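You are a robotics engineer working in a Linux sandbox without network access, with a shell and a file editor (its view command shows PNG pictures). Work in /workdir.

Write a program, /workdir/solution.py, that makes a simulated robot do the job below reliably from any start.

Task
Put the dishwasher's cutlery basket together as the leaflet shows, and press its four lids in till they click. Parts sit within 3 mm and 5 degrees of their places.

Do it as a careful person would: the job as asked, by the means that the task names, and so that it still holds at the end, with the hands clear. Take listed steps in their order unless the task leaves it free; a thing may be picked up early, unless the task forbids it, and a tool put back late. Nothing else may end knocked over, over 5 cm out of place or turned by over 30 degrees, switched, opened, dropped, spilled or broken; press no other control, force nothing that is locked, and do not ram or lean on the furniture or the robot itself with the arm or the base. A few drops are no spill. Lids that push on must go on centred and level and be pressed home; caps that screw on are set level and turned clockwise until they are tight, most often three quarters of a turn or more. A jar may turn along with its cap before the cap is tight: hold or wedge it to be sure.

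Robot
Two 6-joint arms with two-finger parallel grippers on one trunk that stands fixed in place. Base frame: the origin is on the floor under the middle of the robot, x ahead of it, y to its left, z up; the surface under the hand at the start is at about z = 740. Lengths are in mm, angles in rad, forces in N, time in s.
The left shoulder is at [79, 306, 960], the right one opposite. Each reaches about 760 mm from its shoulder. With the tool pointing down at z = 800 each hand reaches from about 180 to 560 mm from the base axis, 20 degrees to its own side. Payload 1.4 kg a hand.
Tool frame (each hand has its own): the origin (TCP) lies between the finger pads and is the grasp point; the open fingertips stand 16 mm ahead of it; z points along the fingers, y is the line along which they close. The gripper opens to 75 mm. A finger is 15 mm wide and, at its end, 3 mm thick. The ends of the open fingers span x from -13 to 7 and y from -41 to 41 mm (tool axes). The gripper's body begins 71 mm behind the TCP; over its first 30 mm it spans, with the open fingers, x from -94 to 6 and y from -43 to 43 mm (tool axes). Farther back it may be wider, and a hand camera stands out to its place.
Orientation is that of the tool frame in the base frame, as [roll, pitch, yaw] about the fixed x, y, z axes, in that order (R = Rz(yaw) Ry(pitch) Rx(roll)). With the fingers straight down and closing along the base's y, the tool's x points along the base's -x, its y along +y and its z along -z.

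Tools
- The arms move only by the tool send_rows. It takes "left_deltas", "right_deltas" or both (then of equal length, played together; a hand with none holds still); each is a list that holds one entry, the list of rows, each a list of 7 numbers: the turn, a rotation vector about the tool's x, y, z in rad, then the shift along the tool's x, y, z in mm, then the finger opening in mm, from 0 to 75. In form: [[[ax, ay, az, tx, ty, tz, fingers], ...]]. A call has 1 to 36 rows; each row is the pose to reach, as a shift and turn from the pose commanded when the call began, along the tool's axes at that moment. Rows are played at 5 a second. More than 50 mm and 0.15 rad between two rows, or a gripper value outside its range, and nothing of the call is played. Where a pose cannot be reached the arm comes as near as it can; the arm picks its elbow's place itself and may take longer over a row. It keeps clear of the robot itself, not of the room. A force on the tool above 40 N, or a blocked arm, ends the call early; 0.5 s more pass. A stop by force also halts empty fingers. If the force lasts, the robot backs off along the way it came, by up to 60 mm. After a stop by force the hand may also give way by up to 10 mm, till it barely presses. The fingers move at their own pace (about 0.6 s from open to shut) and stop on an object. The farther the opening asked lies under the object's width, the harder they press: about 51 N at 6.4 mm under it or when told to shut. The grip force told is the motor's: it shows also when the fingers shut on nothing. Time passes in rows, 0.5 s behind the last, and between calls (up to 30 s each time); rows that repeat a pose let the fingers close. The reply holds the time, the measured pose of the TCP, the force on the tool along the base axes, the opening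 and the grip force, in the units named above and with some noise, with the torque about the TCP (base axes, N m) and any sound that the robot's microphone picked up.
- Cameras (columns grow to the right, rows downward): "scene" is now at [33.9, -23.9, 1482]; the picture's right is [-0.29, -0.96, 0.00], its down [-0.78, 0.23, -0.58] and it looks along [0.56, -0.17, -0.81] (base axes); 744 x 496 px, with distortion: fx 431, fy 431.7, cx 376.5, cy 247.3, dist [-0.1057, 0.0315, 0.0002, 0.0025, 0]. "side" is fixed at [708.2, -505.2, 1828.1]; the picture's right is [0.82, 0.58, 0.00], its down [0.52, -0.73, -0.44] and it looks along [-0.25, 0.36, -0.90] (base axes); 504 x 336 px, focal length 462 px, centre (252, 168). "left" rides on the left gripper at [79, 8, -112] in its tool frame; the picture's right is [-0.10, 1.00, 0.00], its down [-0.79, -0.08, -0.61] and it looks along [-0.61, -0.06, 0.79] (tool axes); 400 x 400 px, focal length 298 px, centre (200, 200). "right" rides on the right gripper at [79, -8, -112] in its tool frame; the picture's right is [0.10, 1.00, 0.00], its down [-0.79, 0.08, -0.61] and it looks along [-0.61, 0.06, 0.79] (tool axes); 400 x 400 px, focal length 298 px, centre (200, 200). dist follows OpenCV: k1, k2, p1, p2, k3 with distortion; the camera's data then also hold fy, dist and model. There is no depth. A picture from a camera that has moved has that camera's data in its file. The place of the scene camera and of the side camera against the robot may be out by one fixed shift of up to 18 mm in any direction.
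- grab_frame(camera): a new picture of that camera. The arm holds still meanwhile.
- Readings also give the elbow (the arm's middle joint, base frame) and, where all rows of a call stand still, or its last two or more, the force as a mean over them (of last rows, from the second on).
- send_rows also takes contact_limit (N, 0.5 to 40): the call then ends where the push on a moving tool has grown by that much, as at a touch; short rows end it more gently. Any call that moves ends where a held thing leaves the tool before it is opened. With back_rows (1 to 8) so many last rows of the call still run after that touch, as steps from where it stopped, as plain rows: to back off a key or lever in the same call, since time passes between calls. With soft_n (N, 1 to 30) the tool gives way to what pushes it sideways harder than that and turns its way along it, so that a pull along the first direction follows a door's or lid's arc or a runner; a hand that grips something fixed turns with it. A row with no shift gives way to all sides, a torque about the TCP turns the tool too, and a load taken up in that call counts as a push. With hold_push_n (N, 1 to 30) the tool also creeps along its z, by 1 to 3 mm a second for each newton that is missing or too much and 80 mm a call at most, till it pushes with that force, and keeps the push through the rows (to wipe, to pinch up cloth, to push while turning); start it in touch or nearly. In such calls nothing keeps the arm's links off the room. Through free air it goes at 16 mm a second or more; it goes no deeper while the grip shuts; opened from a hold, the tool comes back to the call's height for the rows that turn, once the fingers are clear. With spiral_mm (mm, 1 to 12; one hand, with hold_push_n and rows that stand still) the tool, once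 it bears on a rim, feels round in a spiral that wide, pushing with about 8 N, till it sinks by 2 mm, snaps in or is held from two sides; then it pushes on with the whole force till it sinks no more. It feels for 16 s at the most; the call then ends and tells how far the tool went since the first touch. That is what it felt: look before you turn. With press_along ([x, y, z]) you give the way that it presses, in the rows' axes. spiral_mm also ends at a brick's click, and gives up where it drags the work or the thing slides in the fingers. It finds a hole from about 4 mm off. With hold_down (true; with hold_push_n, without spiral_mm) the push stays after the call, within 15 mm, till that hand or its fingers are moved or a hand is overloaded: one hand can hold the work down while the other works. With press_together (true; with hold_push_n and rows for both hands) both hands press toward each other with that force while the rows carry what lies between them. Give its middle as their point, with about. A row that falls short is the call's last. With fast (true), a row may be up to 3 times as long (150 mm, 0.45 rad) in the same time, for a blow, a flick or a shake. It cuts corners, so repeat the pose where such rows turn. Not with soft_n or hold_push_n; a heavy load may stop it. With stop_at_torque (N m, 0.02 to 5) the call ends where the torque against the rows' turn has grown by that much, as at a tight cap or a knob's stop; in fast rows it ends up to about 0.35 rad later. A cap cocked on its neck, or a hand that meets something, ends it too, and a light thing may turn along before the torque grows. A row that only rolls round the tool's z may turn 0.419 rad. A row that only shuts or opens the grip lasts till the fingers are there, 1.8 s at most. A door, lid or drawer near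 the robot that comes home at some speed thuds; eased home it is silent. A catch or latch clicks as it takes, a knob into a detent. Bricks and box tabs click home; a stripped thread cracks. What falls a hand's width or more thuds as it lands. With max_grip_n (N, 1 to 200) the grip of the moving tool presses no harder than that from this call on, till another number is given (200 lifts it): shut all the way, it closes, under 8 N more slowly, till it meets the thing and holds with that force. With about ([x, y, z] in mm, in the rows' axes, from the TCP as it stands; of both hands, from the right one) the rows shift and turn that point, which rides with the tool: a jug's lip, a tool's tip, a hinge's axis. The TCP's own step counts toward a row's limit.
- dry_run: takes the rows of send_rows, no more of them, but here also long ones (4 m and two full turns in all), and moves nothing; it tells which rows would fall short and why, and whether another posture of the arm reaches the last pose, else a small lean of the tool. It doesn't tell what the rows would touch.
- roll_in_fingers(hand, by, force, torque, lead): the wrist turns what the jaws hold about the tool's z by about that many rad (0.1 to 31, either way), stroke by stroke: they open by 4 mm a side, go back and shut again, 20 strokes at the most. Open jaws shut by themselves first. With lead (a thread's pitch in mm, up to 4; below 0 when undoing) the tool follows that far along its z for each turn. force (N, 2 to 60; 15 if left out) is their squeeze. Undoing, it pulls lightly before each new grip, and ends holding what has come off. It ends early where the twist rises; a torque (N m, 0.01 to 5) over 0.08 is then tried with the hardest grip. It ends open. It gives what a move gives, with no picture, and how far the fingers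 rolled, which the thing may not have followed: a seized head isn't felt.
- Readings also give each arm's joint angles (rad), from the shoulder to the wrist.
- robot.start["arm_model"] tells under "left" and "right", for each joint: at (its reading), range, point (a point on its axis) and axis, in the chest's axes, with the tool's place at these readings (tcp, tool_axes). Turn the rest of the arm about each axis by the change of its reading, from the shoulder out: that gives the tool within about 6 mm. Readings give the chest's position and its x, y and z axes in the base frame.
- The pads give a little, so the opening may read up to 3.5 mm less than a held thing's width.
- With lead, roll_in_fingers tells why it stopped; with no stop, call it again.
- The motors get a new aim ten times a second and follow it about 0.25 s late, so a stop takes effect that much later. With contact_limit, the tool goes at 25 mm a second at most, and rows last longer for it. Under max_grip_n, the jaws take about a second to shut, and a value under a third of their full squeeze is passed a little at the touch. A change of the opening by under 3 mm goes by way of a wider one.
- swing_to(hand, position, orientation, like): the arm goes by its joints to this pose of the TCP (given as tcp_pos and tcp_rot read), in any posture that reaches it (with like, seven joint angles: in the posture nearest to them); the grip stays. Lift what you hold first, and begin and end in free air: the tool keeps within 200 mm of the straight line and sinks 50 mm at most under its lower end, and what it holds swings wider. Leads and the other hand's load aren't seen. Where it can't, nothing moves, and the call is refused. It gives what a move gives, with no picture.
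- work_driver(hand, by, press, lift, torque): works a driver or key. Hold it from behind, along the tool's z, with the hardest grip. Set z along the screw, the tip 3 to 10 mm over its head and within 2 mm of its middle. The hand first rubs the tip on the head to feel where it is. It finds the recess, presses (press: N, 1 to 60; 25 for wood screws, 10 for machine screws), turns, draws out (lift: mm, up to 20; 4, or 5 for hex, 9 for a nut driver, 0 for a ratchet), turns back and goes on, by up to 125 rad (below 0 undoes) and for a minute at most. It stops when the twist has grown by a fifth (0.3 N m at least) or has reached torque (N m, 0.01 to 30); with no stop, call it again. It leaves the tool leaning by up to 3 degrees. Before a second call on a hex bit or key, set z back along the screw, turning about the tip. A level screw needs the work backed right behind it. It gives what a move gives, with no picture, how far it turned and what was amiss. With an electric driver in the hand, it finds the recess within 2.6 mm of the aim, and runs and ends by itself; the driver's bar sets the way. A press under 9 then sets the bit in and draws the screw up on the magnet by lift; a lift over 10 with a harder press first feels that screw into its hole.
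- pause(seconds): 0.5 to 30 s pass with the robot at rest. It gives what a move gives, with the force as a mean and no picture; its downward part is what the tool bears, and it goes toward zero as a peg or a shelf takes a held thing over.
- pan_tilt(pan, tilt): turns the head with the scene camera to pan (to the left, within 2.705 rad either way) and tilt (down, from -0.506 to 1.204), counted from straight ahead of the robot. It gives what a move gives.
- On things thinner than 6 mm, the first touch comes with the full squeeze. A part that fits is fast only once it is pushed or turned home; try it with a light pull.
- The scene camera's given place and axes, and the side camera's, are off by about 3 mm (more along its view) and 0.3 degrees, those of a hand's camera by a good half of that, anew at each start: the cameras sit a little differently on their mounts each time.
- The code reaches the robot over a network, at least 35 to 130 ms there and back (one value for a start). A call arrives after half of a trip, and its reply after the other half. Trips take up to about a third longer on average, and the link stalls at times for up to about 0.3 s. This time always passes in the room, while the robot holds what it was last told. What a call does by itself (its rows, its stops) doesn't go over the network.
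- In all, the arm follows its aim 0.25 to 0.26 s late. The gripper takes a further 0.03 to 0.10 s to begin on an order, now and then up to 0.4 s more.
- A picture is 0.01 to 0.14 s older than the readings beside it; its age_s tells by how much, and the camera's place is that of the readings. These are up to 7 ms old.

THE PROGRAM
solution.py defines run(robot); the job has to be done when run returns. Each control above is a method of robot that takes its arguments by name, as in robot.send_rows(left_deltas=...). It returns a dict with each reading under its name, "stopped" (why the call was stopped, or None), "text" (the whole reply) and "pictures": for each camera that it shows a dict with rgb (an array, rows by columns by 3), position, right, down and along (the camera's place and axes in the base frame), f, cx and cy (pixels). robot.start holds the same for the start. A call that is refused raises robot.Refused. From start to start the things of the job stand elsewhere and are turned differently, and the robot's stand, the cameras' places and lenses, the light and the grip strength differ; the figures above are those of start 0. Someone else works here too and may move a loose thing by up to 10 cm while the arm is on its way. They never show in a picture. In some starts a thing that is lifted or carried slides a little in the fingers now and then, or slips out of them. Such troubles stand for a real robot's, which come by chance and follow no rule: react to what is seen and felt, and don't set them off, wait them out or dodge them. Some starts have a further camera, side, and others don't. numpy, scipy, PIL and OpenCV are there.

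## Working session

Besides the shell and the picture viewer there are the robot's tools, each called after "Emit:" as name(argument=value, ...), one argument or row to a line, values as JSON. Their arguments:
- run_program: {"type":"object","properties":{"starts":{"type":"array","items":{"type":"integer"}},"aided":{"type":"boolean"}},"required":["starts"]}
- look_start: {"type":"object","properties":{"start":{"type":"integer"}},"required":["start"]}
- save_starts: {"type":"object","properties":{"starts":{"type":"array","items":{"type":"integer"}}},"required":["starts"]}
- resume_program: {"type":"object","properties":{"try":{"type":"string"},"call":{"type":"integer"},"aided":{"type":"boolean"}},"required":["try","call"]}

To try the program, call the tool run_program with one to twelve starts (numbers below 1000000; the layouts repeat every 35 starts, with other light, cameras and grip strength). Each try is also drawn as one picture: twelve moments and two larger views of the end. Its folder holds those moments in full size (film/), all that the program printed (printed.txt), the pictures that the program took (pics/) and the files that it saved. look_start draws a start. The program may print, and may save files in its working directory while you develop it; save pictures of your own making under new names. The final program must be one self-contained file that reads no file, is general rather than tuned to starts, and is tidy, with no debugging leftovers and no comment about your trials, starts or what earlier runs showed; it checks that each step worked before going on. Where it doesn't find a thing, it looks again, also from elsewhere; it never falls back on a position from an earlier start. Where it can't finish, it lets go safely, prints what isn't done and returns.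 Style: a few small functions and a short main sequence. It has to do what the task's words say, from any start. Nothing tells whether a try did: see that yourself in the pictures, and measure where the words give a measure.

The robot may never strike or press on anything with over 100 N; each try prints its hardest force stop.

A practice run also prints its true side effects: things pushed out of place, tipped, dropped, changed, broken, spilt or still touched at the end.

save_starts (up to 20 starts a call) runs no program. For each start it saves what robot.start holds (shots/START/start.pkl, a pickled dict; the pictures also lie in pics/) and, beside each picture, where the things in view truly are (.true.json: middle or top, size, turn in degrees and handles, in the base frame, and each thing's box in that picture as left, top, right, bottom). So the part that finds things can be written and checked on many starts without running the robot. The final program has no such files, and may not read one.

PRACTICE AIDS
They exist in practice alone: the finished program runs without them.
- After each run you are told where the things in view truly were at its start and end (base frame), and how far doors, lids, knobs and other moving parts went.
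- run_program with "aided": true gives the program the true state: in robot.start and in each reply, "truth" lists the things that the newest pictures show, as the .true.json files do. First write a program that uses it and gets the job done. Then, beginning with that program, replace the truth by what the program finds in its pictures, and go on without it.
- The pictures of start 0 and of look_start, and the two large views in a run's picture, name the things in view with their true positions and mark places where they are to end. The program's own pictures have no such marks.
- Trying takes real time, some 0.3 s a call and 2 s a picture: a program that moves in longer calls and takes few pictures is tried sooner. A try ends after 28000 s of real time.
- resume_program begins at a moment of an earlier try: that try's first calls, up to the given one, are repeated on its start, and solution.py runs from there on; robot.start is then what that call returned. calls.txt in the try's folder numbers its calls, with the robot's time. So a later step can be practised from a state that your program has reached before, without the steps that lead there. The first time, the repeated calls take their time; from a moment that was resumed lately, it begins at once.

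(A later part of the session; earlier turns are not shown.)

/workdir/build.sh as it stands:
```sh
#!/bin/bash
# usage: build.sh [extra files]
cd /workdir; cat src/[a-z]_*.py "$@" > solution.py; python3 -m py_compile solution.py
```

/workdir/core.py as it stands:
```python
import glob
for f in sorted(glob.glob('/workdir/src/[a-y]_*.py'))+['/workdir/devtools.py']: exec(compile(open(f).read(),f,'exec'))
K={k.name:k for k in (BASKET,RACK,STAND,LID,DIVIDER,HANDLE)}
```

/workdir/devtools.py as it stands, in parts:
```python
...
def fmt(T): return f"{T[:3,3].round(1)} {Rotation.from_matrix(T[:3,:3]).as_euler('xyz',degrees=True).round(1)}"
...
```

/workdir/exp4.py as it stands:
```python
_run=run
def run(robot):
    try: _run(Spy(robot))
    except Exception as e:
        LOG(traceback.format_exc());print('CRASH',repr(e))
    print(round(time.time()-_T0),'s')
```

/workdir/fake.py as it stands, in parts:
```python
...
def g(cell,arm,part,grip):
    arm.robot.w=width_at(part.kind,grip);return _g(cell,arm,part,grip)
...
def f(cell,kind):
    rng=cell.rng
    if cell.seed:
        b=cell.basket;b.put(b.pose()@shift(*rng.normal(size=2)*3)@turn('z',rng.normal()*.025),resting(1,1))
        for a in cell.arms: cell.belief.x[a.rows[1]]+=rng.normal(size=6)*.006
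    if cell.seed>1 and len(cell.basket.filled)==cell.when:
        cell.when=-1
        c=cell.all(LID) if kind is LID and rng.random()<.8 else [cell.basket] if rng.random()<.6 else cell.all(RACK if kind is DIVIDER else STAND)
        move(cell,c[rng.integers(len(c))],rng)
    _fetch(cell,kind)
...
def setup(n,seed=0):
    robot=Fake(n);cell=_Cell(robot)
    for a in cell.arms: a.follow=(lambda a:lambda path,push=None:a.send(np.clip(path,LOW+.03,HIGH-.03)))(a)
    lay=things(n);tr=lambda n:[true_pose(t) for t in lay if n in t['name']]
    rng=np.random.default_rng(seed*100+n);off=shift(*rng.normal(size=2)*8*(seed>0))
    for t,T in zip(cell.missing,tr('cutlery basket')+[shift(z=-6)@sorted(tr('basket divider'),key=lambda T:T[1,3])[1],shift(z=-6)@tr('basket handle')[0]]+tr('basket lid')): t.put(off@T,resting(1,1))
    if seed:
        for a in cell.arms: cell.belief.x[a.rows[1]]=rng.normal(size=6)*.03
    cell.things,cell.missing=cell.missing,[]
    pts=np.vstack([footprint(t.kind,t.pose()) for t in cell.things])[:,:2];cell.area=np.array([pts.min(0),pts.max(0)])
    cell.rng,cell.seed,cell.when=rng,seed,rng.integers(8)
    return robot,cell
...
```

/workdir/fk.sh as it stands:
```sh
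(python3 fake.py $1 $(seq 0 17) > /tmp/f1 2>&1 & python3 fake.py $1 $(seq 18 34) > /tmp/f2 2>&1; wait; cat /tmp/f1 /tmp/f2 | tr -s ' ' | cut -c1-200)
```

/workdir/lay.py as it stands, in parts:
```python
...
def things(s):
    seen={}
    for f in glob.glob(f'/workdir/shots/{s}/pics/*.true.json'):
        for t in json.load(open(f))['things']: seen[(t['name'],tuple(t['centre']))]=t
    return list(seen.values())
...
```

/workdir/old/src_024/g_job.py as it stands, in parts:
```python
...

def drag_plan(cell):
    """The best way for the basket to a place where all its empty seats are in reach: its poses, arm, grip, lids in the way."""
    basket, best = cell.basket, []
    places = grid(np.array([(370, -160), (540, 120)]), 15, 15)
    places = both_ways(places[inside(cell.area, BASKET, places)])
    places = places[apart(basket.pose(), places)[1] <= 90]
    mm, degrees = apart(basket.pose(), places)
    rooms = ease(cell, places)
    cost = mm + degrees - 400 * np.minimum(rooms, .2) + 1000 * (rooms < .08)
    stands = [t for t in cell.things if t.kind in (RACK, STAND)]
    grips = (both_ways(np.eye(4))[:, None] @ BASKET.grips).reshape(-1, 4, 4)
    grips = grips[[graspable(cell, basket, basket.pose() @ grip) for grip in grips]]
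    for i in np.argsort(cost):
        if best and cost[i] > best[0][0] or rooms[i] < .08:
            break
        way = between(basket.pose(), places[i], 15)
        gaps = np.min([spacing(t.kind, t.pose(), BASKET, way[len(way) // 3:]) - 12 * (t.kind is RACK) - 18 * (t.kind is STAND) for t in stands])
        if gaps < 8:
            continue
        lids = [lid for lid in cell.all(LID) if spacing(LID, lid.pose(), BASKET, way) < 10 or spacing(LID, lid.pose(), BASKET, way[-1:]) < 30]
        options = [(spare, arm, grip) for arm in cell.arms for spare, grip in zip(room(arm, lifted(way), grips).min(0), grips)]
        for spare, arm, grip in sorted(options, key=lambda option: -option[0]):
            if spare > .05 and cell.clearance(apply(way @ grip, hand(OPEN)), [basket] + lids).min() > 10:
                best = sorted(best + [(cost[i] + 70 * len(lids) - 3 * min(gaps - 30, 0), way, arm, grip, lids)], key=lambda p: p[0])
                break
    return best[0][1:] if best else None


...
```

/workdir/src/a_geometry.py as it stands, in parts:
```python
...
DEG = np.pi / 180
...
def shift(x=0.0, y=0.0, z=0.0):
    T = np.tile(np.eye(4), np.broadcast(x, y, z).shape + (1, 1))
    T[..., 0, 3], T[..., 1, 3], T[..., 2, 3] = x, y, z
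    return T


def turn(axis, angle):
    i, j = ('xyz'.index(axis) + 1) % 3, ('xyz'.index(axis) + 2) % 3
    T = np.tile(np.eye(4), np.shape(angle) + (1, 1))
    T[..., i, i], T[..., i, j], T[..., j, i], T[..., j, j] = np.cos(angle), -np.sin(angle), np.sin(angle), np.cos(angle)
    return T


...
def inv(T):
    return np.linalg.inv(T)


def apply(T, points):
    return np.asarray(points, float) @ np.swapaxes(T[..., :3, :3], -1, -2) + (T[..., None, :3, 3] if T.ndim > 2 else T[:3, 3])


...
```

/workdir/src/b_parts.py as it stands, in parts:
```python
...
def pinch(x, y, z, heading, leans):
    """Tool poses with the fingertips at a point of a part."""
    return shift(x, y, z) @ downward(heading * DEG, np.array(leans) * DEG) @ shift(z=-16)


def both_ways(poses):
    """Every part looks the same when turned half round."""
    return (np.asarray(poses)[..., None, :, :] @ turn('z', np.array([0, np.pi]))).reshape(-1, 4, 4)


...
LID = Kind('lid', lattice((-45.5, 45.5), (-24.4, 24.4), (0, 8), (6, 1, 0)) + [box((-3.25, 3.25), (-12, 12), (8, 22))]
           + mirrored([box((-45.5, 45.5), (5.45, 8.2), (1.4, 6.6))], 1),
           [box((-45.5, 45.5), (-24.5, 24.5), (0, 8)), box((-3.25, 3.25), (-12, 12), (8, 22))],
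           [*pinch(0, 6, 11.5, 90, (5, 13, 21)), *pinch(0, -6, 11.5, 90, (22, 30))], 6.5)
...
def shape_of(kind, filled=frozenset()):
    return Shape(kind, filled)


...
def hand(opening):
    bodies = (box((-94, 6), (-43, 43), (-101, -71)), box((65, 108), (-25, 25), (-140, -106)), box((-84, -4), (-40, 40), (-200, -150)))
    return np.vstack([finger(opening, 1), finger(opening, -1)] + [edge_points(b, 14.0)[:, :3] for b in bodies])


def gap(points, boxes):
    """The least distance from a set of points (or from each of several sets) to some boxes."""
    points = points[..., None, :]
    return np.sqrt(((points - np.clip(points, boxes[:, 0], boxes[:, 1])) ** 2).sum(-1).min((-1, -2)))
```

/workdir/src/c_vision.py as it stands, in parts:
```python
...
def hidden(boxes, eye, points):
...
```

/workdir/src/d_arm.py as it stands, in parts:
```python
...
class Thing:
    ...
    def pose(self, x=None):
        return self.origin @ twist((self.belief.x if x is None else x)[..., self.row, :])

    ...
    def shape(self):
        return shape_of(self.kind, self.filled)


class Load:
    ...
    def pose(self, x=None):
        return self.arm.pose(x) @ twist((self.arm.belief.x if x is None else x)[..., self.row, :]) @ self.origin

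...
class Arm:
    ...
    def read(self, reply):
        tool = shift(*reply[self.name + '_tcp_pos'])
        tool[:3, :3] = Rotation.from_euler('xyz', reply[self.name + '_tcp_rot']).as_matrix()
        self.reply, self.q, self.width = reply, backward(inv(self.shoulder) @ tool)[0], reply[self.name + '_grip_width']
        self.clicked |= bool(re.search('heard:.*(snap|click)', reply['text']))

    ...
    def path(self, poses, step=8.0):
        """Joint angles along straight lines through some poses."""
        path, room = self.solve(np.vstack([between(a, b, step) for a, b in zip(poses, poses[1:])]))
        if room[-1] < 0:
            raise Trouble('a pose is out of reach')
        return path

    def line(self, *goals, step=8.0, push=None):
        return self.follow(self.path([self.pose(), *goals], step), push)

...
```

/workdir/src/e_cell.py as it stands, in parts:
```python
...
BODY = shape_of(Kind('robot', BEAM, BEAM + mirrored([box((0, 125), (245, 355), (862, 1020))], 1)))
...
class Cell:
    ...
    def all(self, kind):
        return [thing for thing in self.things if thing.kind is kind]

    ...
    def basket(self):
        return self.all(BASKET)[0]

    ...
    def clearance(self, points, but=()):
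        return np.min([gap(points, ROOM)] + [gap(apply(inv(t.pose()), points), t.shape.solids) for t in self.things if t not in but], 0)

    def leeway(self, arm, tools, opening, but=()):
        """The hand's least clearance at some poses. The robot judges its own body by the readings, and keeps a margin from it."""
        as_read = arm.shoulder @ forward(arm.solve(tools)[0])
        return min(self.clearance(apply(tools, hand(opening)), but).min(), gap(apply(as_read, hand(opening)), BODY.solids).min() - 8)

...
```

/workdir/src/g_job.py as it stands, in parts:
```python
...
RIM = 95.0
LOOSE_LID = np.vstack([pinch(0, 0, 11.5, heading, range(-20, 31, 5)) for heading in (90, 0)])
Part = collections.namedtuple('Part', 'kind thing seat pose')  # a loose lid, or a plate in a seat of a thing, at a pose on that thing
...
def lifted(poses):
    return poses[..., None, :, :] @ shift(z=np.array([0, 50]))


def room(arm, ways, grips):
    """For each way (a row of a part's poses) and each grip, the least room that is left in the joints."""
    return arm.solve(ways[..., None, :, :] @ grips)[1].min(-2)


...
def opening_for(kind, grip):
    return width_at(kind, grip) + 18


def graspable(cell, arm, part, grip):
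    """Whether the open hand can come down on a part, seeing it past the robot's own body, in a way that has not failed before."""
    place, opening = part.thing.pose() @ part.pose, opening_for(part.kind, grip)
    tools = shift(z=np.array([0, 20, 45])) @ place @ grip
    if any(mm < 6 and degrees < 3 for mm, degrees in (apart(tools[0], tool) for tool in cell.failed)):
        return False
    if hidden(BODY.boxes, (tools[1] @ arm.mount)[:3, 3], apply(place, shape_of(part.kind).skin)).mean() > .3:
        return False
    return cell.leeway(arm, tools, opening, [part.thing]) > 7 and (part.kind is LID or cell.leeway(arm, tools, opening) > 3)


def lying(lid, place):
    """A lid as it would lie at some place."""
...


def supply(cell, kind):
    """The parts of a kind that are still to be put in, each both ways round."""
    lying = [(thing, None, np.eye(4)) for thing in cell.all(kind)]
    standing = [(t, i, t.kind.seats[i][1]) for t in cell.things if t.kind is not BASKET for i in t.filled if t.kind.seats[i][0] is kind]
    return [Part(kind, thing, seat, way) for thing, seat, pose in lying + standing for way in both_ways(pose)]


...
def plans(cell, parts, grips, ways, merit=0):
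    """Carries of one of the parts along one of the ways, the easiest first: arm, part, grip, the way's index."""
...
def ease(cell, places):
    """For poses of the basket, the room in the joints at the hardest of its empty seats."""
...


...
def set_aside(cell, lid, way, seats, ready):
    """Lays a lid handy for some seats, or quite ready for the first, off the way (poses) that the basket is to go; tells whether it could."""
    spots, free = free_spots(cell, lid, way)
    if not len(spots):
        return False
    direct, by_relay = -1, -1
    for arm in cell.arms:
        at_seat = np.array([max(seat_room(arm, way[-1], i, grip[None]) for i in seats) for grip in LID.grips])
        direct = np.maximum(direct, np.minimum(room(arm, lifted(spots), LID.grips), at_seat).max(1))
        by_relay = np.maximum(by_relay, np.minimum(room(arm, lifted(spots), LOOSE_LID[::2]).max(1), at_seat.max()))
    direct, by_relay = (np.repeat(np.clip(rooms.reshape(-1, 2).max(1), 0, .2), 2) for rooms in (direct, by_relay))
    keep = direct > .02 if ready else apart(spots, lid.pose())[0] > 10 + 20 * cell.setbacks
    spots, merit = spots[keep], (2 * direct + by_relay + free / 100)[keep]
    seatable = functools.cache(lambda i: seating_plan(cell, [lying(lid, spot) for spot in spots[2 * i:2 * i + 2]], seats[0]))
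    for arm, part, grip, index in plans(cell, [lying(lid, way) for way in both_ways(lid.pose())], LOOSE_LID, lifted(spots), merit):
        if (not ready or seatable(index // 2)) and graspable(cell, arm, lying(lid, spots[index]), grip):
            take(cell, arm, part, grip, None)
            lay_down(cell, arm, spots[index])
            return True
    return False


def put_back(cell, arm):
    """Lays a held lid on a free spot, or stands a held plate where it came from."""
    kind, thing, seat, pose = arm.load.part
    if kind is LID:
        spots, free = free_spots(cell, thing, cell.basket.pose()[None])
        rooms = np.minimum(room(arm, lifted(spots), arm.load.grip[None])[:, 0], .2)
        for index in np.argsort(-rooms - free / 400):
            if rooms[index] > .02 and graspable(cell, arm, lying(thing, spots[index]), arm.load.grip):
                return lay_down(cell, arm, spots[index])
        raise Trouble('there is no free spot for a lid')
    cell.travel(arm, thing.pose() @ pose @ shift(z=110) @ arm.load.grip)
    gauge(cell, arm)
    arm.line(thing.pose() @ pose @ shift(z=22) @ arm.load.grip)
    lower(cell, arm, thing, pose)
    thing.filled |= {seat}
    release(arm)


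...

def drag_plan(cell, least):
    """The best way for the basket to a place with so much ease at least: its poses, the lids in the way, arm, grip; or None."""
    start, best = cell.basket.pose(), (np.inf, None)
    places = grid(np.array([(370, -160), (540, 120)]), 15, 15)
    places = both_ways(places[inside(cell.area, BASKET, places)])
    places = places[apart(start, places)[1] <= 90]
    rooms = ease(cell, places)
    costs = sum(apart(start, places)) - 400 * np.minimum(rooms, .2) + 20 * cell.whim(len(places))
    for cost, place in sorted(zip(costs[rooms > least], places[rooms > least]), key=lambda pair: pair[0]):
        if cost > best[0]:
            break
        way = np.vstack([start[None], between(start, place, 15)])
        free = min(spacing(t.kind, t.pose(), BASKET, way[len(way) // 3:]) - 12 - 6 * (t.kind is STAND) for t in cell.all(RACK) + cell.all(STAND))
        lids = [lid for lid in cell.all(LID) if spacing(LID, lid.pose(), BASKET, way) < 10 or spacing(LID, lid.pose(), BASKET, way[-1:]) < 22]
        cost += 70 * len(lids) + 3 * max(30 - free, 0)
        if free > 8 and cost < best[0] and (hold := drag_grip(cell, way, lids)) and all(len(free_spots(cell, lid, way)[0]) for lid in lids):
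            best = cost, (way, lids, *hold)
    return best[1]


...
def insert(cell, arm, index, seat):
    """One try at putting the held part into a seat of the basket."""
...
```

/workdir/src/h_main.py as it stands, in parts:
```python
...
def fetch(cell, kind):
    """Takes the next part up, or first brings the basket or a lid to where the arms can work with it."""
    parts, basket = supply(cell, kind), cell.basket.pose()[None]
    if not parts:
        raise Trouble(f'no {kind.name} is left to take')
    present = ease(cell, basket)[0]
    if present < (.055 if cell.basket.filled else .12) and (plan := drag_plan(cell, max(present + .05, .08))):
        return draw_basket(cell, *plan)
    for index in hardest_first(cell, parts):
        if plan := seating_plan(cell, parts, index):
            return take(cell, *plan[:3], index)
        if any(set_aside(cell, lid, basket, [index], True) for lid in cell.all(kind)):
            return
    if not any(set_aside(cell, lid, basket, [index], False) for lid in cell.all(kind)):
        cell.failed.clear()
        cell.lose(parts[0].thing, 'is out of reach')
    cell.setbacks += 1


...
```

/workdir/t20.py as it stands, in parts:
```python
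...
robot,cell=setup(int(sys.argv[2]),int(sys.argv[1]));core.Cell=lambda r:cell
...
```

```bash
cd /workdir && sed -i 's/graspable(cell, arm, lying(thing, spots\[index\]), arm.load.grip)/graspable(cell, arm, lying(thing, spots[index] @ shift(z=4)), arm.load.grip)/' src/g_job.py && for s in 0 1 2 3; do echo seed $s; bash fk.sh $s; done
```

```text
seed 0
5 ok 2s ['r 565,-23,-3>445,5,0 n1 e0.21'] aside 1 rooms 0.26 spare -11.0
19 ['trouble: the lid is out of reach', 'not put in: lid'] 16s ['r 417,-144,-178>400,-100,-165 n0 e0.19'] aside 0 rooms 0.15 spare -2.9
seed 1
1 ['trouble: the lid is out of reach', 'not put in: lid'] 20s [] aside 3 rooms 0.41 spare -2.6
6 ok 6s ['r 519.5,-10.1,92.8>505,-10,90 n1 e0.1', 'r 508.3,-12.8,94.1>505,-10,90 n0 e0.1', 'r 511.4,-10.7,92.3>505,-10,90 n0 e0.12', 'r 514.9,-5.8,90.9>505,-10,90 n0 e0.12', 'r 509.6,-7.2,92.1>505,-10
19 ['trouble: the lid is out of reach'] 8s ['r 412.9,-129.7,-179.1>400,-85,180 n0 e0.2'] aside 2 rooms 0.06 spare -7.8
seed 2
seed 3
6 ['moved basket3'] 5s ['r 501.5,-14.6,95.1>505,-10,90 n0 e0.1', 'r 499.7,-4.4,92>490,-10,90 n1 e0.17', 'r 494.8,-51.5,92.9>490,-10,90 n0 e0.21'] aside 2 rooms 0.36 spare -2.7
21 ['moved basket0'] 5s ['l 508,-27,-2.4>505,35,60 n0 e0.1', 'r 505.4,31.5,59.5>505,20,75 n0 e0.14', 'r 506.7,21.9,75.9>475,35,75 n1 e0.25'] aside 1 rooms 0.12 spare -1.7
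24 ['moved basket3'] 3s ['r 600.2,6.3,21.7>460,20,-0 n1 e0.15', 'l 461.3,22.2,1.9>460,20,-0 n0 e0.15', 'r 465.7,10.1,3.3>460,5,0 n0 e0.17', 'l 515.7,4.8,-2.9>460,5,-0 n0 e0.17'] aside 1 rooms 0.36 spa
```

```bash
cd /workdir && cat t20.py && git status 2>/dev/null | head -2; grep -n "shift(z=4)" src/g_job.py
```

```text
from fake import *
import sys
robot,cell=setup(int(sys.argv[2]),int(sys.argv[1]));core.Cell=lambda r:cell
core.run(robot)
print([l for l in lines if l.startswith('P ')][-3:])
for l in lines:
    if l.startswith('travel') and float(l.split()[-1])<-8: print(' '.join(lines[lines.index(l)-1].split())[:100],'\n  ',' '.join(l.split()))
cell.things+=cell.missing
if cell.all(LID):
  print(fmt(cell.basket.pose()),cell.basket.filled,[fmt(l.pose()) for l in cell.all(LID)],cell.area.ravel())
  ways=seat_ways(cell,empty_seats(cell,LID)[0])
  for arm in cell.arms:
    print(arm.name,room(arm,ways,LID.grips))
  print(np.array([[cell.clearance(apply(w[0]@g,hand(14.5)),cell.all(LID)).round(1) for g in LID.grips] for w in ways]))
  print('ease',ease(cell,cell.basket.pose()[None]))
  lid=cell.all(LID)[0]
  for arm in cell.arms: print(arm.name,room(arm,lifted(both_ways(lid.pose())),LOOSE_LID))
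  print(np.array([[graspable(cell,arm,lid,p@g,opening_for(LID,g)) for g in LOOSE_LID] for p in both_ways(lid.pose())])*1)
263:            if rooms[index] > .02 and graspable(cell, arm, lying(thing, spots[index] @ shift(z=4)), arm.load.grip):
```

```bash
cd /workdir && sed -i 's/graspable(cell,arm,lid,p@g,opening_for(LID,g))/graspable(cell,arm,lying(lid,p),g)/' t20.py && cat >> t20.py <<'E'
  for arm in cell.arms:
    print(arm.name,'leeway',np.array([[cell.leeway(arm,shift(z=np.array([0,20,45]))@p@g,opening_for(LID,g),[lid]) for g in LOOSE_LID] for p in both_ways(lid.pose())]).round(0))
  print('hidden',np.array([[hidden(BODY.boxes,(shift(z=20)@p@g@arm.mount)[:3,3],apply(p,shape_of(LID).skin)).mean() for g in LOOSE_LID] for p in both_ways(lid.pose())]).round(1))
E
python3 t20.py 19 0; python3 t20.py 1 1
```

```text
['P moved rack2', 'P the basket is put together']
['P trouble: the lid is out of reach', 'P trouble: the lid is out of reach', 'P not put in: lid']
[ 415.5 -143.8  740. ] [ 0.   0.  30.1] frozenset({0, 1, 2, 3, 4, 6, 7}) ['[ 202.7 -151.3  740. ] [  0.   0. -16.]'] [ 153.43 -346.28  536.49  180.18]
left [[-1.05 -1.06 -1.07 -1.07 -1.26]
 [-0.38 -0.1   0.18  0.29  0.54]]
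right [[0.49 0.4  0.31 0.25 0.14]
 [0.51 0.44 0.35 0.3  0.19]]
[[12.6 11.9  7.4  0.   0. ]
 [ 0.   0.   0.   6.5 10.6]]
ease [0.54]
left [[-0.38 -0.39 -0.4  -0.42 -0.44 -0.46 -0.49 -0.52 -0.55 -0.58 -0.61 -0.19 -0.12  0.01  0.11  0.2   0.29  0.38  0.47  0.54  0.62  0.69]
 [-0.44 -0.3  -0.16 -0.06  0.12  0.25  0.38  0.51  0.63  0.75  0.86  0.09  0.06  0.04  0.01 -0.02 -0.05 -0.08 -0.12 -0.16 -0.21 -0.32]]
right [[ 0.6   0.68  0.76  0.68  0.6   0.51  0.43  0.35  0.27  0.2   0.12  0.73  0.71  0.64  0.58  0.53  0.48  0.43  0.39  0.36  0.33  0.31]
 [-0.23 -0.3  -0.36 -0.42 -0.48 -0.53 -0.58 -0.62 -0.66 -0.71 -0.74  0.32  0.32  0.32  0.29  0.21  0.13  0.05 -0.03 -0.11 -0.19 -0.27]]
[[0 0 0 0 0 0 0 0 0 0 0 0 0 0 0 0 0 0 0 0 0 0]
 [0 0 0 0 0 0 0 0 0 0 0 0 0 0 0 0 0 0 0 0 0 0]]
left leeway [[10.  8.  6.  4.  2.  0.  0.  0. -2. -4. -8.  0.  1.  0.  1. -4. -8. -8. -8. -8. -8. -8.]
 [-8. -8. -8. -8. -8. -8. -8. -6. -3.  0.  0. -8. -8. -8. -8. -8. -8. -8. -8. -8. -5.  0.]]
right leeway [[-3. -5. -7. -8. -8. -8. -8. -8. -8. -8. -8.  0.  1.  0.  1. -0. -8. -8. -8. -8. -8. -8.]
 [-8. -8. -8. -8. -8. -8. -8. -8. -8. -8. -8. -8. -8. -8. -8. -8. -8. -8. -8. -8. -8. -8.]]
hidden [[0.1 0.1 0.1 0.1 0.1 0.1 0.1 0.1 0.1 0.1 0.1 0.1 0.1 0.3 0.7 1.  1.  1.  1.  1.  1.  1. ]
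 [0.1 0.1 0.1 0.1 0.1 0.1 0.1 0.1 0.1 0.1 0.1 0.1 0.1 0.1 0.1 0.1 0.1 0.1 0.1 0.1 0.1 0.1]]
```

```bash
cd /workdir && python3 - <<'E'
def sub(f,a,b,n=1):
    s=open('src/'+f).read(); assert s.count(a)>=1,(f,a); assert n!=1 or s.count(a)==1,(f,a,s.count(a)); open('src/'+f,'w').write(s.replace(a,b))
sub('g_job.py',"def graspable(cell, arm, part, grip):","def graspable(cell, arm, part, grip, but=()):")
sub('g_job.py',"cell.leeway(arm, tools, opening, [part.thing]) > 7","cell.leeway(arm, tools, opening, [part.thing, *but]) > 7")
sub('g_job.py','''def supply(cell, kind):''','''def hemmed_in(cell):
    """A function that tells which lids the basket would keep the hands from, at some place and with some margin."""
    def hands(lid):
        return np.array([apply(way @ grip, hand(opening_for(LID, grip))) for arm in cell.arms for way in both_ways(lid.pose())
                         for grip in LOOSE_LID[room(arm, lifted(way), LOOSE_LID) > .05] if graspable(cell, arm, lying(lid, way), grip, [cell.basket])])
    options = [(lid, points) for lid in cell.all(LID) if len(points := hands(lid))]
    return lambda place, margin: {lid for lid, points in options if all(gap(apply(inv(place), one), cell.basket.shape.solids) < margin for one in points)}


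def supply(cell, kind):''')
sub('g_job.py','''def drag_plan(cell, least):
    """The best way for the basket to a place with so much ease at least: its poses, the lids in the way, arm, grip; or None."""
    start, best = cell.basket.pose(), (np.inf, None)
''','''def drag_plan(cell):
    """Where the basket's seats or a lid are hard to reach: its best way to a better place, the lids in the way, arm, grip; or None."""
    start, best, hemmed = cell.basket.pose(), (np.inf, None), hemmed_in(cell)
    present, stuck = ease(cell, start[None])[0], hemmed(start, 8)
    if present > (.055 if cell.basket.filled else .12) and not stuck:
        return None
    least = .08 if stuck else max(present + .05, .08)
''')
sub('g_job.py','''        cost += 70 * len(lids) + 3 * max(30 - free, 0)
        if free > 8 and cost < best[0] and (hold''','''        lids += list(hemmed(place, 15) - set(lids)) if free > 8 else []
        cost += 70 * len(lids) + 3 * max(30 - free, 0)
        if free > 8 and cost < best[0] and stuck.isdisjoint(lids) and (hold''')
sub('h_main.py','''    present = ease(cell, basket)[0]
    if present < (.055 if cell.basket.filled else .12) and (plan := drag_plan(cell, max(present + .05, .08))):
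''','''    if plan := drag_plan(cell):
''')
E
for s in 0 1 2 3; do echo seed $s; bash fk.sh $s; done
```

```text
seed 0
5 ['trouble: the rack is out of reach', 'not put in: divider, divider, divider, handle, lid, lid, lid, lid'] 19s [] aside 0 rooms 0 spare 58.3
19 ok 4s ['r 417,-144,-178>415,-85,-135 n0 e0.18'] aside 1 rooms 0.15 spare -13.6
seed 1
5 ['trouble: the rack is out of reach', 'not put in: divider, divider, handle, lid, lid, lid, lid'] 32s [] aside 0 rooms 0.96 spare 6.5
6 ok 9s ['r 519.5,-10.1,92.8>505,-10,90 n1 e0.1', 'r 508.3,-12.8,94.1>505,-10,90 n0 e0.1', 'r 511.4,-10.7,92.3>505,-10,90 n0 e0.12', 'r 514.9,-5.8,90.9>505,-10,90 n0 e0.12', 'r 509.6,-7.2,92.1>505,-10
seed 2
5 ['trouble: the rack is out of reach', 'not put in: divider, divider, handle, lid, lid, lid, lid'] 27s [] aside 0 rooms 0.97 spare 6.4
seed 3
6 ['moved basket3'] 5s ['r 501.5,-14.6,95.1>505,-10,90 n0 e0.1', 'r 499.7,-4.4,92>490,-10,90 n1 e0.17', 'r 494.8,-51.5,92.9>490,-10,90 n0 e0.21'] aside 2 rooms 0.36 spare -2.7
21 ['moved basket0'] 9s ['l 508,-27,-2.4>505,35,60 n0 e0.1', 'r 505.4,31.5,59.5>505,20,75 n0 e0.14', 'r 506.7,21.9,75.9>475,35,75 n1 e0.25'] aside 1 rooms 0.12 spare -1.7
24 ['moved basket3'] 4s ['r 600.2,6.3,21.7>460,20,-0 n1 e0.15', 'l 461.3,22.2,1.9>460,20,-0 n0 e0.15', 'r 465.7,10.1,3.3>460,5,0 n0 e0.17', 'l 515.7,4.8,-2.9>460,5,-0 n0 e0.17'] aside 1 rooms 0.36 spa
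```

```bash
cd /workdir && cat > t26.py <<'E'
from fake import *
robot,cell=setup(int(sys.argv[2]),int(sys.argv[1]))
print(fmt(cell.basket.pose()),[fmt(l.pose()) for l in cell.all(LID)])
h=hemmed_in(cell)
for m in (5,7,8,10,15,20,30): print(m,[cell.all(LID).index(l) for l in h(cell.basket.pose(),m)])
E
python3 t26.py 0 5; python3 - <<'E'
import sys; sys.path.insert(0,'/workdir')
from lay import things
for n in range(35):
    L=[t for t in things(n) if 'basket lid' in t['name'] and t['centre'][0]<250]
    if L: print(n,[(round(t['centre'][0]),round(t['centre'][1]),round(t['yaw'])) for t in L])
E
```

```text
[565. -23. 740.] [ 0.  0. -3.] ['[603. 128. 740.] [ 0.  0. 31.]', '[444. 128. 740.] [   0.    0. -149.]', '[376.  14. 740.] [   0.    0. -176.]', '[ 374. -134.  740.] [   0.    0. -104.]']
5 [0]
7 [0]
8 [0]
10 [0]
15 [0]
20 [0]
30 [0]
1 [(209, -135, -16), (231, 149, -131), (223, 34, 98)]
11 [(237, 199, -175), (248, 34, 4), (221, -239, 66)]
15 [(242, -156, 98)]
19 [(240, -160, 59), (228, -269, 18)]
22 [(213, 196, 97), (233, -134, -104)]
33 [(205, 223, 71), (238, 33, 162), (233, -96, 38), (231, -214, 36)]
```

```bash
cd /workdir && cat >> t26.py <<'E'
lid=cell.all(LID)[0]
for arm in cell.arms:
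  for w,way in enumerate(both_ways(lid.pose())):
    r=room(arm,lifted(way),LOOSE_LID)
    for i in np.flatnonzero(r>.02):
        P=apply(way@LOOSE_LID[i],hand(opening_for(LID,LOOSE_LID[i])))
        print(arm.name,w,i,r[i].round(2),graspable(cell,arm,lying(lid,way),LOOSE_LID[i],[cell.basket]),[gap(apply(inv(B),P),cell.basket.shape.solids).round() for B in (cell.basket.pose(),shift(445,5,740))])
print([cell.all(LID).index(l) for l in h(shift(445,5,740),15)])
E
python3 t26.py 0 5 | tail -12
```

```text
[565. -23. 740.] [ 0.  0. -3.] ['[603. 128. 740.] [ 0.  0. 31.]', '[444. 128. 740.] [   0.    0. -149.]', '[376.  14. 740.] [   0.    0. -176.]', '[ 374. -134.  740.] [   0.    0. -104.]']
5 [0]
7 [0]
8 [0]
10 [0]
15 [0]
20 [0]
30 [0]
left 0 21 0.12 True [np.float64(0.0), np.float64(0.0)]
left 1 9 0.06 False [np.float64(44.0), np.float64(47.0)]
left 1 10 0.18 False [np.float64(52.0), np.float64(50.0)]
[0, 2]
```

```bash
cd /workdir && python3 - <<'E'
def sub(f,a,b,n=1):
    s=open('src/'+f).read(); assert s.count(a)>=1,(f,a); assert n!=1 or s.count(a)==1,(f,a,s.count(a)); open('src/'+f,'w').write(s.replace(a,b))
sub('g_job.py',"graspable(cell, arm, lying(lid, way), grip, [cell.basket])])","graspable(cell, arm, lying(lid, way), grip, tall)])")
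sub('g_job.py','''    def hands(lid):
''','''    tall = [thing for thing in cell.things if thing.kind is not LID]

    def hands(lid):
''')
E
for s in 0 1 2 3 4 5; do echo seed $s; bash fk.sh $s | cut -c1-150; done
```

```text
seed 0
5 ok 3s ['r 565,-23,-3>445,5,0 n1 e0.21'] aside 1 rooms 0.26 spare -11.0
19 ok 5s ['r 417,-144,-178>415,-85,-135 n0 e0.18'] aside 1 rooms 0.15 spare -13.6
seed 1
6 ok 7s ['r 519.5,-10.1,92.8>505,-10,90 n1 e0.1', 'r 508.3,-12.8,94.1>505,-10,90 n0 e0.1', 'r 511.4,-10.7,92.3>505,-10,90 n0 e0.12', 'r 514.9,-5.8,90.
seed 2
seed 3
6 ['moved basket3'] 7s ['r 501.5,-14.6,95.1>505,-10,90 n0 e0.1', 'r 499.7,-4.4,92>490,-10,90 n1 e0.17', 'r 494.8,-51.5,92.9>490,-10,90 n0 e0.21'] asid
21 ['moved basket0'] 9s ['l 508,-27,-2.4>505,35,60 n0 e0.1', 'r 505.4,31.5,59.5>505,20,75 n0 e0.14', 'r 506.7,21.9,75.9>475,35,75 n1 e0.25'] aside 1 r
24 ['moved basket3'] 5s ['r 600.2,6.3,21.7>460,20,-0 n1 e0.15', 'l 461.3,22.2,1.9>460,20,-0 n0 e0.15', 'r 465.7,10.1,3.3>460,5,0 n0 e0.17', 'l 515.7,4
seed 4
11 ['moved lid4', 'trouble: the lid is out of reach', 'not put in: lid'] 15s [] aside 0 rooms 0.43 spare -1.2
19 ['moved rack2'] 8s ['r 411.1,-147.6,-178.9>415,-85,180 n0 e0.11', 'r 417.3,-81.9,178.6>415,-70,-165 n0 e0.15', 'r 418.5,-72.7,-164.4>415,-85,-120 n
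seed 5
```

```bash
cd /workdir && python3 t20.py 4 11 | cut -c1-200; python3 t20.py 0 19 | head -5 | cut -c1-200;  python3 t20.py 0 5 | head -5 | cut -c1-200
```

```text
['P trouble: the lid is out of reach', 'P trouble: the lid is out of reach', 'P not put in: lid']
[394.8 -33.7 740. ] [  0.    0.  -93.3] frozenset({0, 1, 2, 3, 5, 6, 7}) ['[ 216. -242.  740.] [ 0.  0. 66.]'] [ 179.02 -312.37  533.38  223.5 ]
left [[ 0.49  0.67  0.85  0.88  1.05]
 [-0.42 -0.48 -0.55 -0.58 -0.69]]
right [[ 0.32  0.48  0.62  0.65  0.79]
 [-0.2  -0.26 -0.56 -0.57 -0.66]]
[[ 0.   0.   0.   6.5 10.6]
 [12.6 11.9  7.4  0.   0. ]]
ease [1.05]
left [[-0.08 -0.09 -0.11 -0.13 -0.15 -0.19 -0.31 -0.43 -0.56 -0.7  -0.83 -0.28 -0.28 -0.3  -0.31 -0.33 -0.35 -0.38 -0.46 -0.61 -0.76 -0.92]
 [-1.07 -0.93 -0.8  -0.67 -0.54 -0.42 -0.3  -0.18 -0.07  0.04  0.15 -1.19 -1.04 -0.89 -0.74 -0.59 -0.44 -0.3  -0.16 -0.06  0.11  0.23]]
right [[ 0.04  0.05  0.08  0.02 -0.08 -0.18 -0.26 -0.34 -0.42 -0.49 -0.55  0.69  0.62  0.55  0.47  0.4   0.34  0.27  0.21  0.16  0.11  0.07]
 [ 0.7   0.62  0.55  0.48  0.41  0.34  0.27  0.21  0.16  0.11  0.07  0.05  0.06  0.09  0.04 -0.06 -0.15 -0.24 -0.32 -0.4  -0.47 -0.54]]
[[0 0 0 0 0 0 0 0 0 0 0 0 0 0 0 0 0 0 0 0 0 0]
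 [0 0 0 0 0 0 0 0 0 0 0 0 0 0 0 0 0 0 0 0 0 0]]
left leeway [[-8. -8. -8. -8. -8. -8. -8. -8. -8. -8. -8. 10. 10.  7.  4.  2. -6. -8. -8. -8. -8. -8.]
 [-6.  0.  5.  5.  3. -5. -8. -8. -8. -8. -8. -8. -8. -8. -8. -8. -8. -8. -8. -8. -8. -7.]]
right leeway [[-8. -8. -8. -8. -8. -8. -8. -8. -8. -8. -8. -8. -8. -8. -8. -8. -8. -8. -8. -8. -8. -8.]
 [-8. -8. -8. -8. -8. -8. -8. -8. -8. -8. -8. -8. -8. -8. -8. -8. -8. -8. -8. -8. -8. -8.]]
hidden [[0.  0.  0.  0.  0.  0.  0.  0.  0.  0.  0.  0.  0.  0.  0.  0.  0.  0.  0.  0.  0.  0. ]
 [0.  0.  0.  0.  0.4 1.  1.  1.  1.  1.  1.  0.  0.  0.  0.  0.  0.  0.  0.  0.  0.  0. ]]
['P the basket is put together']
grasp lid miss [-0. 0. -0. -0. 0. 0.] after [-0. 0. -0. -0. 0. 0.] width 6.5 
   travel right [ 228.5 -179. 817.3] [180. -10. -90.] spare -13.6
['P the basket is put together']
grasp lid miss [-0. -0. -0. 0. -0. 0.] after [-0. -0. -0. 0. -0. 0.] width 6.5 
   travel left [361.2 218.9 815.4] [180. 30. 180.] spare -11.0
```

```bash
cd /workdir && python3 - <<'E'
def sub(f,a,b,n=1):
    s=open('src/'+f).read(); assert s.count(a)>=1,(f,a); assert n!=1 or s.count(a)==1,(f,a,s.count(a)); open('src/'+f,'w').write(s.replace(a,b))
sub('g_job.py',"LOOSE_LID = np.vstack([pinch(0, 0, 11.5, heading, range(-20, 31, 5)) for heading in (90, 0)])",
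"LOOSE_LID = np.vstack([pinch(0, 6, 11.5, 90, range(-20, 6, 5)), pinch(0, -6, 11.5, 90, range(10, 41, 5)), pinch(0, 0, 11.5, 0, range(-20, 31, 5))])")
sub('e_cell.py','''        return min(self.clearance(apply(tools, hand(opening)), but).min(), gap(apply(as_read, hand(opening)), BODY.solids).min() - 8)''',
'''        margin = max(8 - 2 * self.setbacks, -3)
        return min(self.clearance(apply(tools, hand(opening)), but).min(), gap(apply(as_read, hand(opening)), BODY.solids).min() - margin)''')
s=open('fake.py').read()
s=s.replace("if cell.seed>1 and len","if 1<cell.seed<100 and len");open('fake.py','w').write(s)
E
(for s in $(seq 100 109); do python3 fake.py $s 1 11 19 22 33 | sed "s/^/s$s /"; done > /tmp/g1 & for s in $(seq 110 119); do python3 fake.py $s 1 11 19 22 33 | sed "s/^/s$s /"; done > /tmp/g2; wait; cat /tmp/g1 /tmp/g2 | tr -s ' '| cut -c1-170)
```

```text
s105 19 ok 7s ['r 411.6,-156.1,-179.8>415,-85,-165 n0 e0.14'] aside 3 rooms 0.29 spare -13.1
s107 33 ['trouble: the rack is out of reach', 'trouble: the lid is out of reach', 'not put in: lid'] 25s [] aside 4 rooms 0.19 spare -2.5
s108 33 ['trouble: the lid is out of reach'] 13s [] aside 4 rooms 0.15 spare -1.6
s110 19 ok 4s ['r 411.2,-153.7,-177.6>415,-85,-135 n0 e0.18'] aside 1 rooms 0.08 spare -12.3
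s113 19 ['trouble: the lid is out of reach'] 14s ['r 401.7,-136.3,-177.4>415,-70,180 n0 e0.17'] aside 4 rooms 0.1 spare -2.2
s115 33 ['trouble: the lid is out of reach', 'not put in: lid'] 24s [] aside 3 rooms 0.34 spare -1.2
s116 1 ['trouble: the lid is out of reach'] 19s ['r 419.1,-107.2,32.3>400,-130,30 n0 e0.2', 'r 412.3,-123.2,27>415,-145,75 n0 e0.84'] aside 5 rooms 0.28 spare -2.5
s116 33 ['trouble: the rack is out of reach', 'trouble: the lid is out of reach', 'not put in: lid'] 43s [] aside 7 rooms 0.46 spare -2.9
s118 19 ['trouble: the lid is out of reach'] 10s ['r 408.3,-135.6,-179.2>430,-70,180 n0 e0.08', 'r 433,-77.4,178>430,-70,180 n0 e0.08', 'r 432.7,-68.2,178.8>415,-85,-135 
```

```bash
cd /workdir && for s in 107 115 116; do python3 t20.py $s 33 | cut -c1-220 | grep -v "^hidden" | sed -n '2p;10,19p'; done; python3 fake.py 107 33 >/dev/null; grep -n "^P \|^plan\|^aside" /tmp/fake33.log | tr -s ' ' | cut -c1-110 | head -12
```

```text
[453.9 -40.5 740. ] [ 0.   0.  64.9] frozenset({0, 1, 2, 3, 4, 5, 6}) ['[203.1 221.1 740. ] [ 0.  0. 71.]'] [ 168.21 -265.47  536.42  270.68]
left [[-0.61 -0.69 -0.75 -0.8  -0.84 -0.87 -0.91 -0.93 -0.94 -0.96 -0.97 -0.99 -1.    0.34  0.31  0.28  0.26  0.26  0.26  0.27  0.28  0.18  0.07 -0.04]
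 [ 0.64  0.71  0.63  0.54  0.46  0.37  0.24  0.15  0.07 -0.01 -0.1  -0.18 -0.26  0.49  0.43  0.39  0.35  0.31  0.28  0.27  0.25  0.25  0.26  0.28]]
right [[-0.27 -0.24 -0.2  -0.18 -0.15 -0.13 -0.11 -0.11 -0.11 -0.11 -0.12 -0.13 -0.15 -1.2  -1.02 -0.84 -0.65 -0.47 -0.29 -0.11  0.07  0.24  0.4   0.55]
 [-0.14 -0.12 -0.11 -0.11 -0.1  -0.11 -0.12 -0.14 -0.16 -0.19 -0.22 -0.26 -0.3  -1.01 -1.01 -1.01 -1.01 -1.01 -1.02 -1.02 -1.02 -1.03 -1.03 -1.03]]
[[0 0 0 0 0 0 0 0 0 0 0 1 1 0 0 0 0 0 0 0 0 0 0 0]
 [1 1 0 0 0 0 0 0 0 0 0 0 0 0 0 0 0 0 0 0 0 0 0 0]]
left leeway [[0. 0. 0. 0. 0. 0. 0. 0. 0. 0. 3. 3. 3. 3. 3. 3. 2. 0. 0. 0. 0. 0. 0. 0.]
 [3. 3. 3. 0. 0. 0. 0. 0. 0. 0. 0. 0. 0. 0. 0. 0. 0. 0. 0. 0. 0. 0. 0. 0.]]
right leeway [[ 0.  0.  0.  0.  0.  0.  0.  0.  0.  0.  4.  9.  8.  7.  6.  4.  2.  0.  0.  0.  0.  0.  0.  0.]
 [10. 11.  5.  0.  0.  0.  0.  0.  0.  0.  0.  0.  0.  0.  0.  0.  0.  0.  0.  0.  0.  0.  0.  0.]]
[433.5 -42.4 740. ] [ 0.   0.  63.5] frozenset({0, 1, 2, 3, 4, 5, 6}) ['[197.7 232.2 740. ] [ 0.  0. 71.]'] [ 162.84 -254.42  531.05  281.73]
left [[-0.68 -0.77 -0.82 -0.86 -0.9  -0.92 -0.95 -0.97 -0.98 -0.99 -1.   -1.01 -1.02  0.33  0.29  0.26  0.24  0.23  0.22  0.23  0.24  0.21  0.1  -0.01]
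 [ 0.65  0.68  0.59  0.5   0.42  0.33  0.2   0.12  0.03 -0.05 -0.13 -0.21 -0.28  0.43  0.38  0.34  0.3   0.27  0.24  0.23  0.22  0.23  0.24  0.24]]
right [[-0.36 -0.33 -0.29 -0.26 -0.23 -0.21 -0.19 -0.18 -0.17 -0.17 -0.18 -0.19 -0.21 -1.29 -1.11 -0.92 -0.73 -0.55 -0.36 -0.18 -0.    0.17  0.33  0.49]
 [-0.19 -0.18 -0.17 -0.17 -0.17 -0.18 -0.19 -0.21 -0.24 -0.27 -0.3  -0.35 -0.39 -0.99 -0.99 -0.99 -1.   -1.   -1.   -1.   -1.01 -1.01 -1.02 -1.02]]
[[0 0 0 0 0 0 0 0 0 0 0 0 0 0 0 0 0 0 0 0 0 0 0 0]
 [0 0 0 0 0 0 0 0 0 0 0 0 0 0 0 0 0 0 0 0 0 0 0 0]]
left leeway [[0. 0. 0. 0. 0. 0. 0. 0. 0. 0. 0. 3. 3. 3. 1. 0. 0. 0. 0. 0. 0. 0. 0. 0.]
 [3. 3. 0. 0. 0. 0. 0. 0. 0. 0. 0. 0. 0. 0. 0. 0. 0. 0. 0. 0. 0. 0. 0. 0.]]
right leeway [[0. 0. 0. 0. 0. 0. 0. 0. 0. 0. 0. 3. 3. 3. 1. 0. 0. 0. 0. 0. 0. 0. 0. 0.]
 [3. 3. 0. 0. 0. 0. 0. 0. 0. 0. 0. 0. 0. 0. 0. 0. 0. 0. 0. 0. 0. 0. 0. 0.]]
[462.8 -27.7 740. ] [ 0.  0. 57.] frozenset({0, 1, 2, 3, 4, 5, 6}) ['[205.4 229.1 740. ] [ 0.  0. 71.]'] [ 170.56 -257.54  538.77  278.61]
left [[-0.73 -0.8  -0.84 -0.88 -0.91 -0.93 -0.96 -0.97 -0.98 -1.   -1.01 -1.01 -1.02  0.36  0.32  0.29  0.27  0.26  0.25  0.26  0.28  0.23  0.12  0.01]
 [ 0.64  0.71  0.63  0.54  0.45  0.37  0.23  0.15  0.06 -0.02 -0.11 -0.19 -0.28  0.46  0.41  0.37  0.33  0.3   0.27  0.26  0.25  0.26  0.27  0.25]]
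right [[-0.34 -0.3  -0.27 -0.24 -0.22 -0.2  -0.18 -0.17 -0.17 -0.17 -0.18 -0.2  -0.22 -1.28 -1.1  -0.91 -0.73 -0.54 -0.35 -0.17  0.01  0.18  0.34  0.49]
 [-0.2  -0.19 -0.18 -0.17 -0.17 -0.17 -0.19 -0.2  -0.22 -0.25 -0.28 -0.32 -0.37 -1.01 -1.01 -1.01 -1.01 -1.01 -1.02 -1.02 -1.02 -1.03 -1.03 -1.03]]
[[0 0 0 0 0 0 0 0 0 0 0 1 1 0 0 0 0 0 0 0 0 0 0 0]
 [1 1 0 0 0 0 0 0 0 0 0 0 0 0 0 0 0 0 0 0 0 0 0 0]]
left leeway [[0. 0. 0. 0. 0. 0. 0. 0. 0. 0. 3. 3. 3. 3. 3. 3. 3. 2. 0. 0. 0. 0. 0. 0.]
 [3. 3. 3. 0. 0. 0. 0. 0. 0. 0. 0. 0. 0. 0. 0. 0. 0. 0. 0. 0. 0. 0. 0. 0.]]
right leeway [[ 0.  0.  0.  0.  0.  0.  0.  0.  0.  0.  6.  9.  8.  3.  3.  3.  3.  2.  0.  0.  0.  0.  0.  0.]
 [10.  8.  3.  0.  0.  0.  0.  0.  0.  0.  0.  0.  0.  0.  0.  0.  0.  0.  0.  0.  0.  0.  0.  0.]]
1:plan left divider 0 [285.2 162.4 817.5] [180. 15. 163.] room 0.66
23:plan left divider 1 [296.9 200.6 817.5] [180. 15. 163.] room 0.63
44:P trouble: the rack is out of reach
46:plan left divider 2 [308.6 238.9 817.5] [180. 15. 163.] room 0.63
67:plan right handle 0 [ 313.6 -219.3 827. ] [180. 20. 171.] room 0.62
89:plan left lid None [240.8 45.6 764.6] [180. 35. 72.] room 0.64
95:aside [238.2 34.5 740. ] [ 0. 0. 180.] [238.2 34.5 738. ] [ 0. 0. 180.]
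96:plan left lid None [238.2 34.3 766.4] [180. 21. 90.] room 0.76
105:plan right lid None [ 235.6 -103.7 767.4] [180. -5. 128.] room 0.53
111:aside [228.2 -95.5 740. ] [0. 0. 0.] [228.2 -95.5 738. ] [0. 0. 0.]
112:plan right lid None [228.2 -95.2 766.4] [-180. 21. -90.] room 0.53
121:plan right lid None [ 234.3 -223. 767.3] [180. -10. 126.] room 0.5
```

```bash
cd /workdir && python3 - <<'E'
def sub(f,a,b,n=1):
    s=open('src/'+f).read(); assert s.count(a)>=1,(f,a); assert n!=1 or s.count(a)==1,(f,a,s.count(a)); open('src/'+f,'w').write(s.replace(a,b))
sub('g_job.py',"LOOSE_LID = np.vstack([pinch(0, 6, 11.5, 90, range(-20, 6, 5)), pinch(0, -6, 11.5, 90, range(10, 41, 5)), pinch(0, 0, 11.5, 0, range(-20, 31, 5))])",
"""FLATWISE = np.vstack([pinch(0, 5, 11.5, 90, range(-20, 6, 5)), pinch(0, -5, 11.5, 90, range(10, 36, 5))])
LOOSE_LID = np.vstack([FLATWISE, pinch(0, 0, 11.5, 0, range(-20, 31, 5))])""")
sub('g_job.py','''def hemmed_in(cell):''','''def lid_holds(lid):
    """Parts and grips for a lid that is only to be laid elsewhere: as it lies, or so that the shutting fingers twist it into line."""
    return [([lying(lid, way) for way in both_ways(lid.pose() @ turn('z', np.array(angles) * DEG))], grips)
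            for angles, grips in (([0], LOOSE_LID), ([-30, 30], FLATWISE))]


def hemmed_in(cell):''')
sub('g_job.py','''        return np.array([apply(way @ grip, hand(opening_for(LID, grip))) for arm in cell.arms for way in both_ways(lid.pose())
                         for grip in LOOSE_LID[room(arm, lifted(way), LOOSE_LID) > .05] if graspable(cell, arm, lying(lid, way), grip, tall)])
''','''        return [apply(lid.pose() @ part.pose @ grip, hand(opening_for(LID, grip)))
                for parts, grips in lid_holds(lid) for part in parts for arm in cell.arms
                for grip in grips[room(arm, lifted(lid.pose() @ part.pose), grips) > .05] if graspable(cell, arm, part, grip, tall)]
''')
sub('g_job.py',"if len(points := hands(lid))]","if (points := hands(lid))]")
sub('g_job.py',"in plans(cell, [lying(lid, way) for way in both_ways(lid.pose())], LOOSE_LID, lifted(spots), merit):","in itertools.chain(*(plans(cell, *hold, lifted(spots), merit) for hold in lid_holds(lid))):")
s=open('fake.py').read()
s=s.replace("rng.normal(size=6)*.03","rng.normal(size=6)*[.012,.012,.012,.035,.035,.035]").replace("rng.normal(size=6)*.006","rng.normal(size=6)*[.002,.002,.002,.006,.006,.006]");open('fake.py','w').write(s)
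E
cat > fk2.sh <<'E'
(for s in $(seq $1 2 $2); do python3 fake.py $s ${@:3} | sed "s/^/s$s /"; done > /tmp/g1 & for s in $(seq $(($1+1)) 2 $2); do python3 fake.py $s ${@:3} | sed "s/^/s$s /"; done > /tmp/g2; wait; cat /tmp/g1 /tmp/g2 | tr -s ' '| cut -c1-170)
E
bash fk2.sh 100 119 1 11 19 22 33
```

```text
s100 19 ok 6s ['r 412.5,-143.4,-175.4>400,-115,-165 n0 e0.18'] aside 1 rooms 0.3 spare -14.1
s108 19 ok 7s ['r 423.6,-150.5,-177.5>415,-130,-165 n0 e0.12', 'r 413.6,-131.6,-167.9>430,-100,-135 n0 e0.18'] aside 1 rooms 0.2 spare -15.0
s111 19 ok 7s ['r 416.3,-162,-178.2>400,-115,-165 n0 e0.18', 'r 389.3,-117.9,-168.3>400,-115,-165 n0 e0.18'] aside 2 rooms 0.06 spare -14.5
s115 33 ['trouble: the lid is out of reach'] 15s [] aside 5 rooms 0.04 spare -2.3
```

```bash
cd /workdir && ./build.sh devtools.py exp4.py && rm -rf old/src_028 && cp -r src old/src_028
```

```text
(no output)
```

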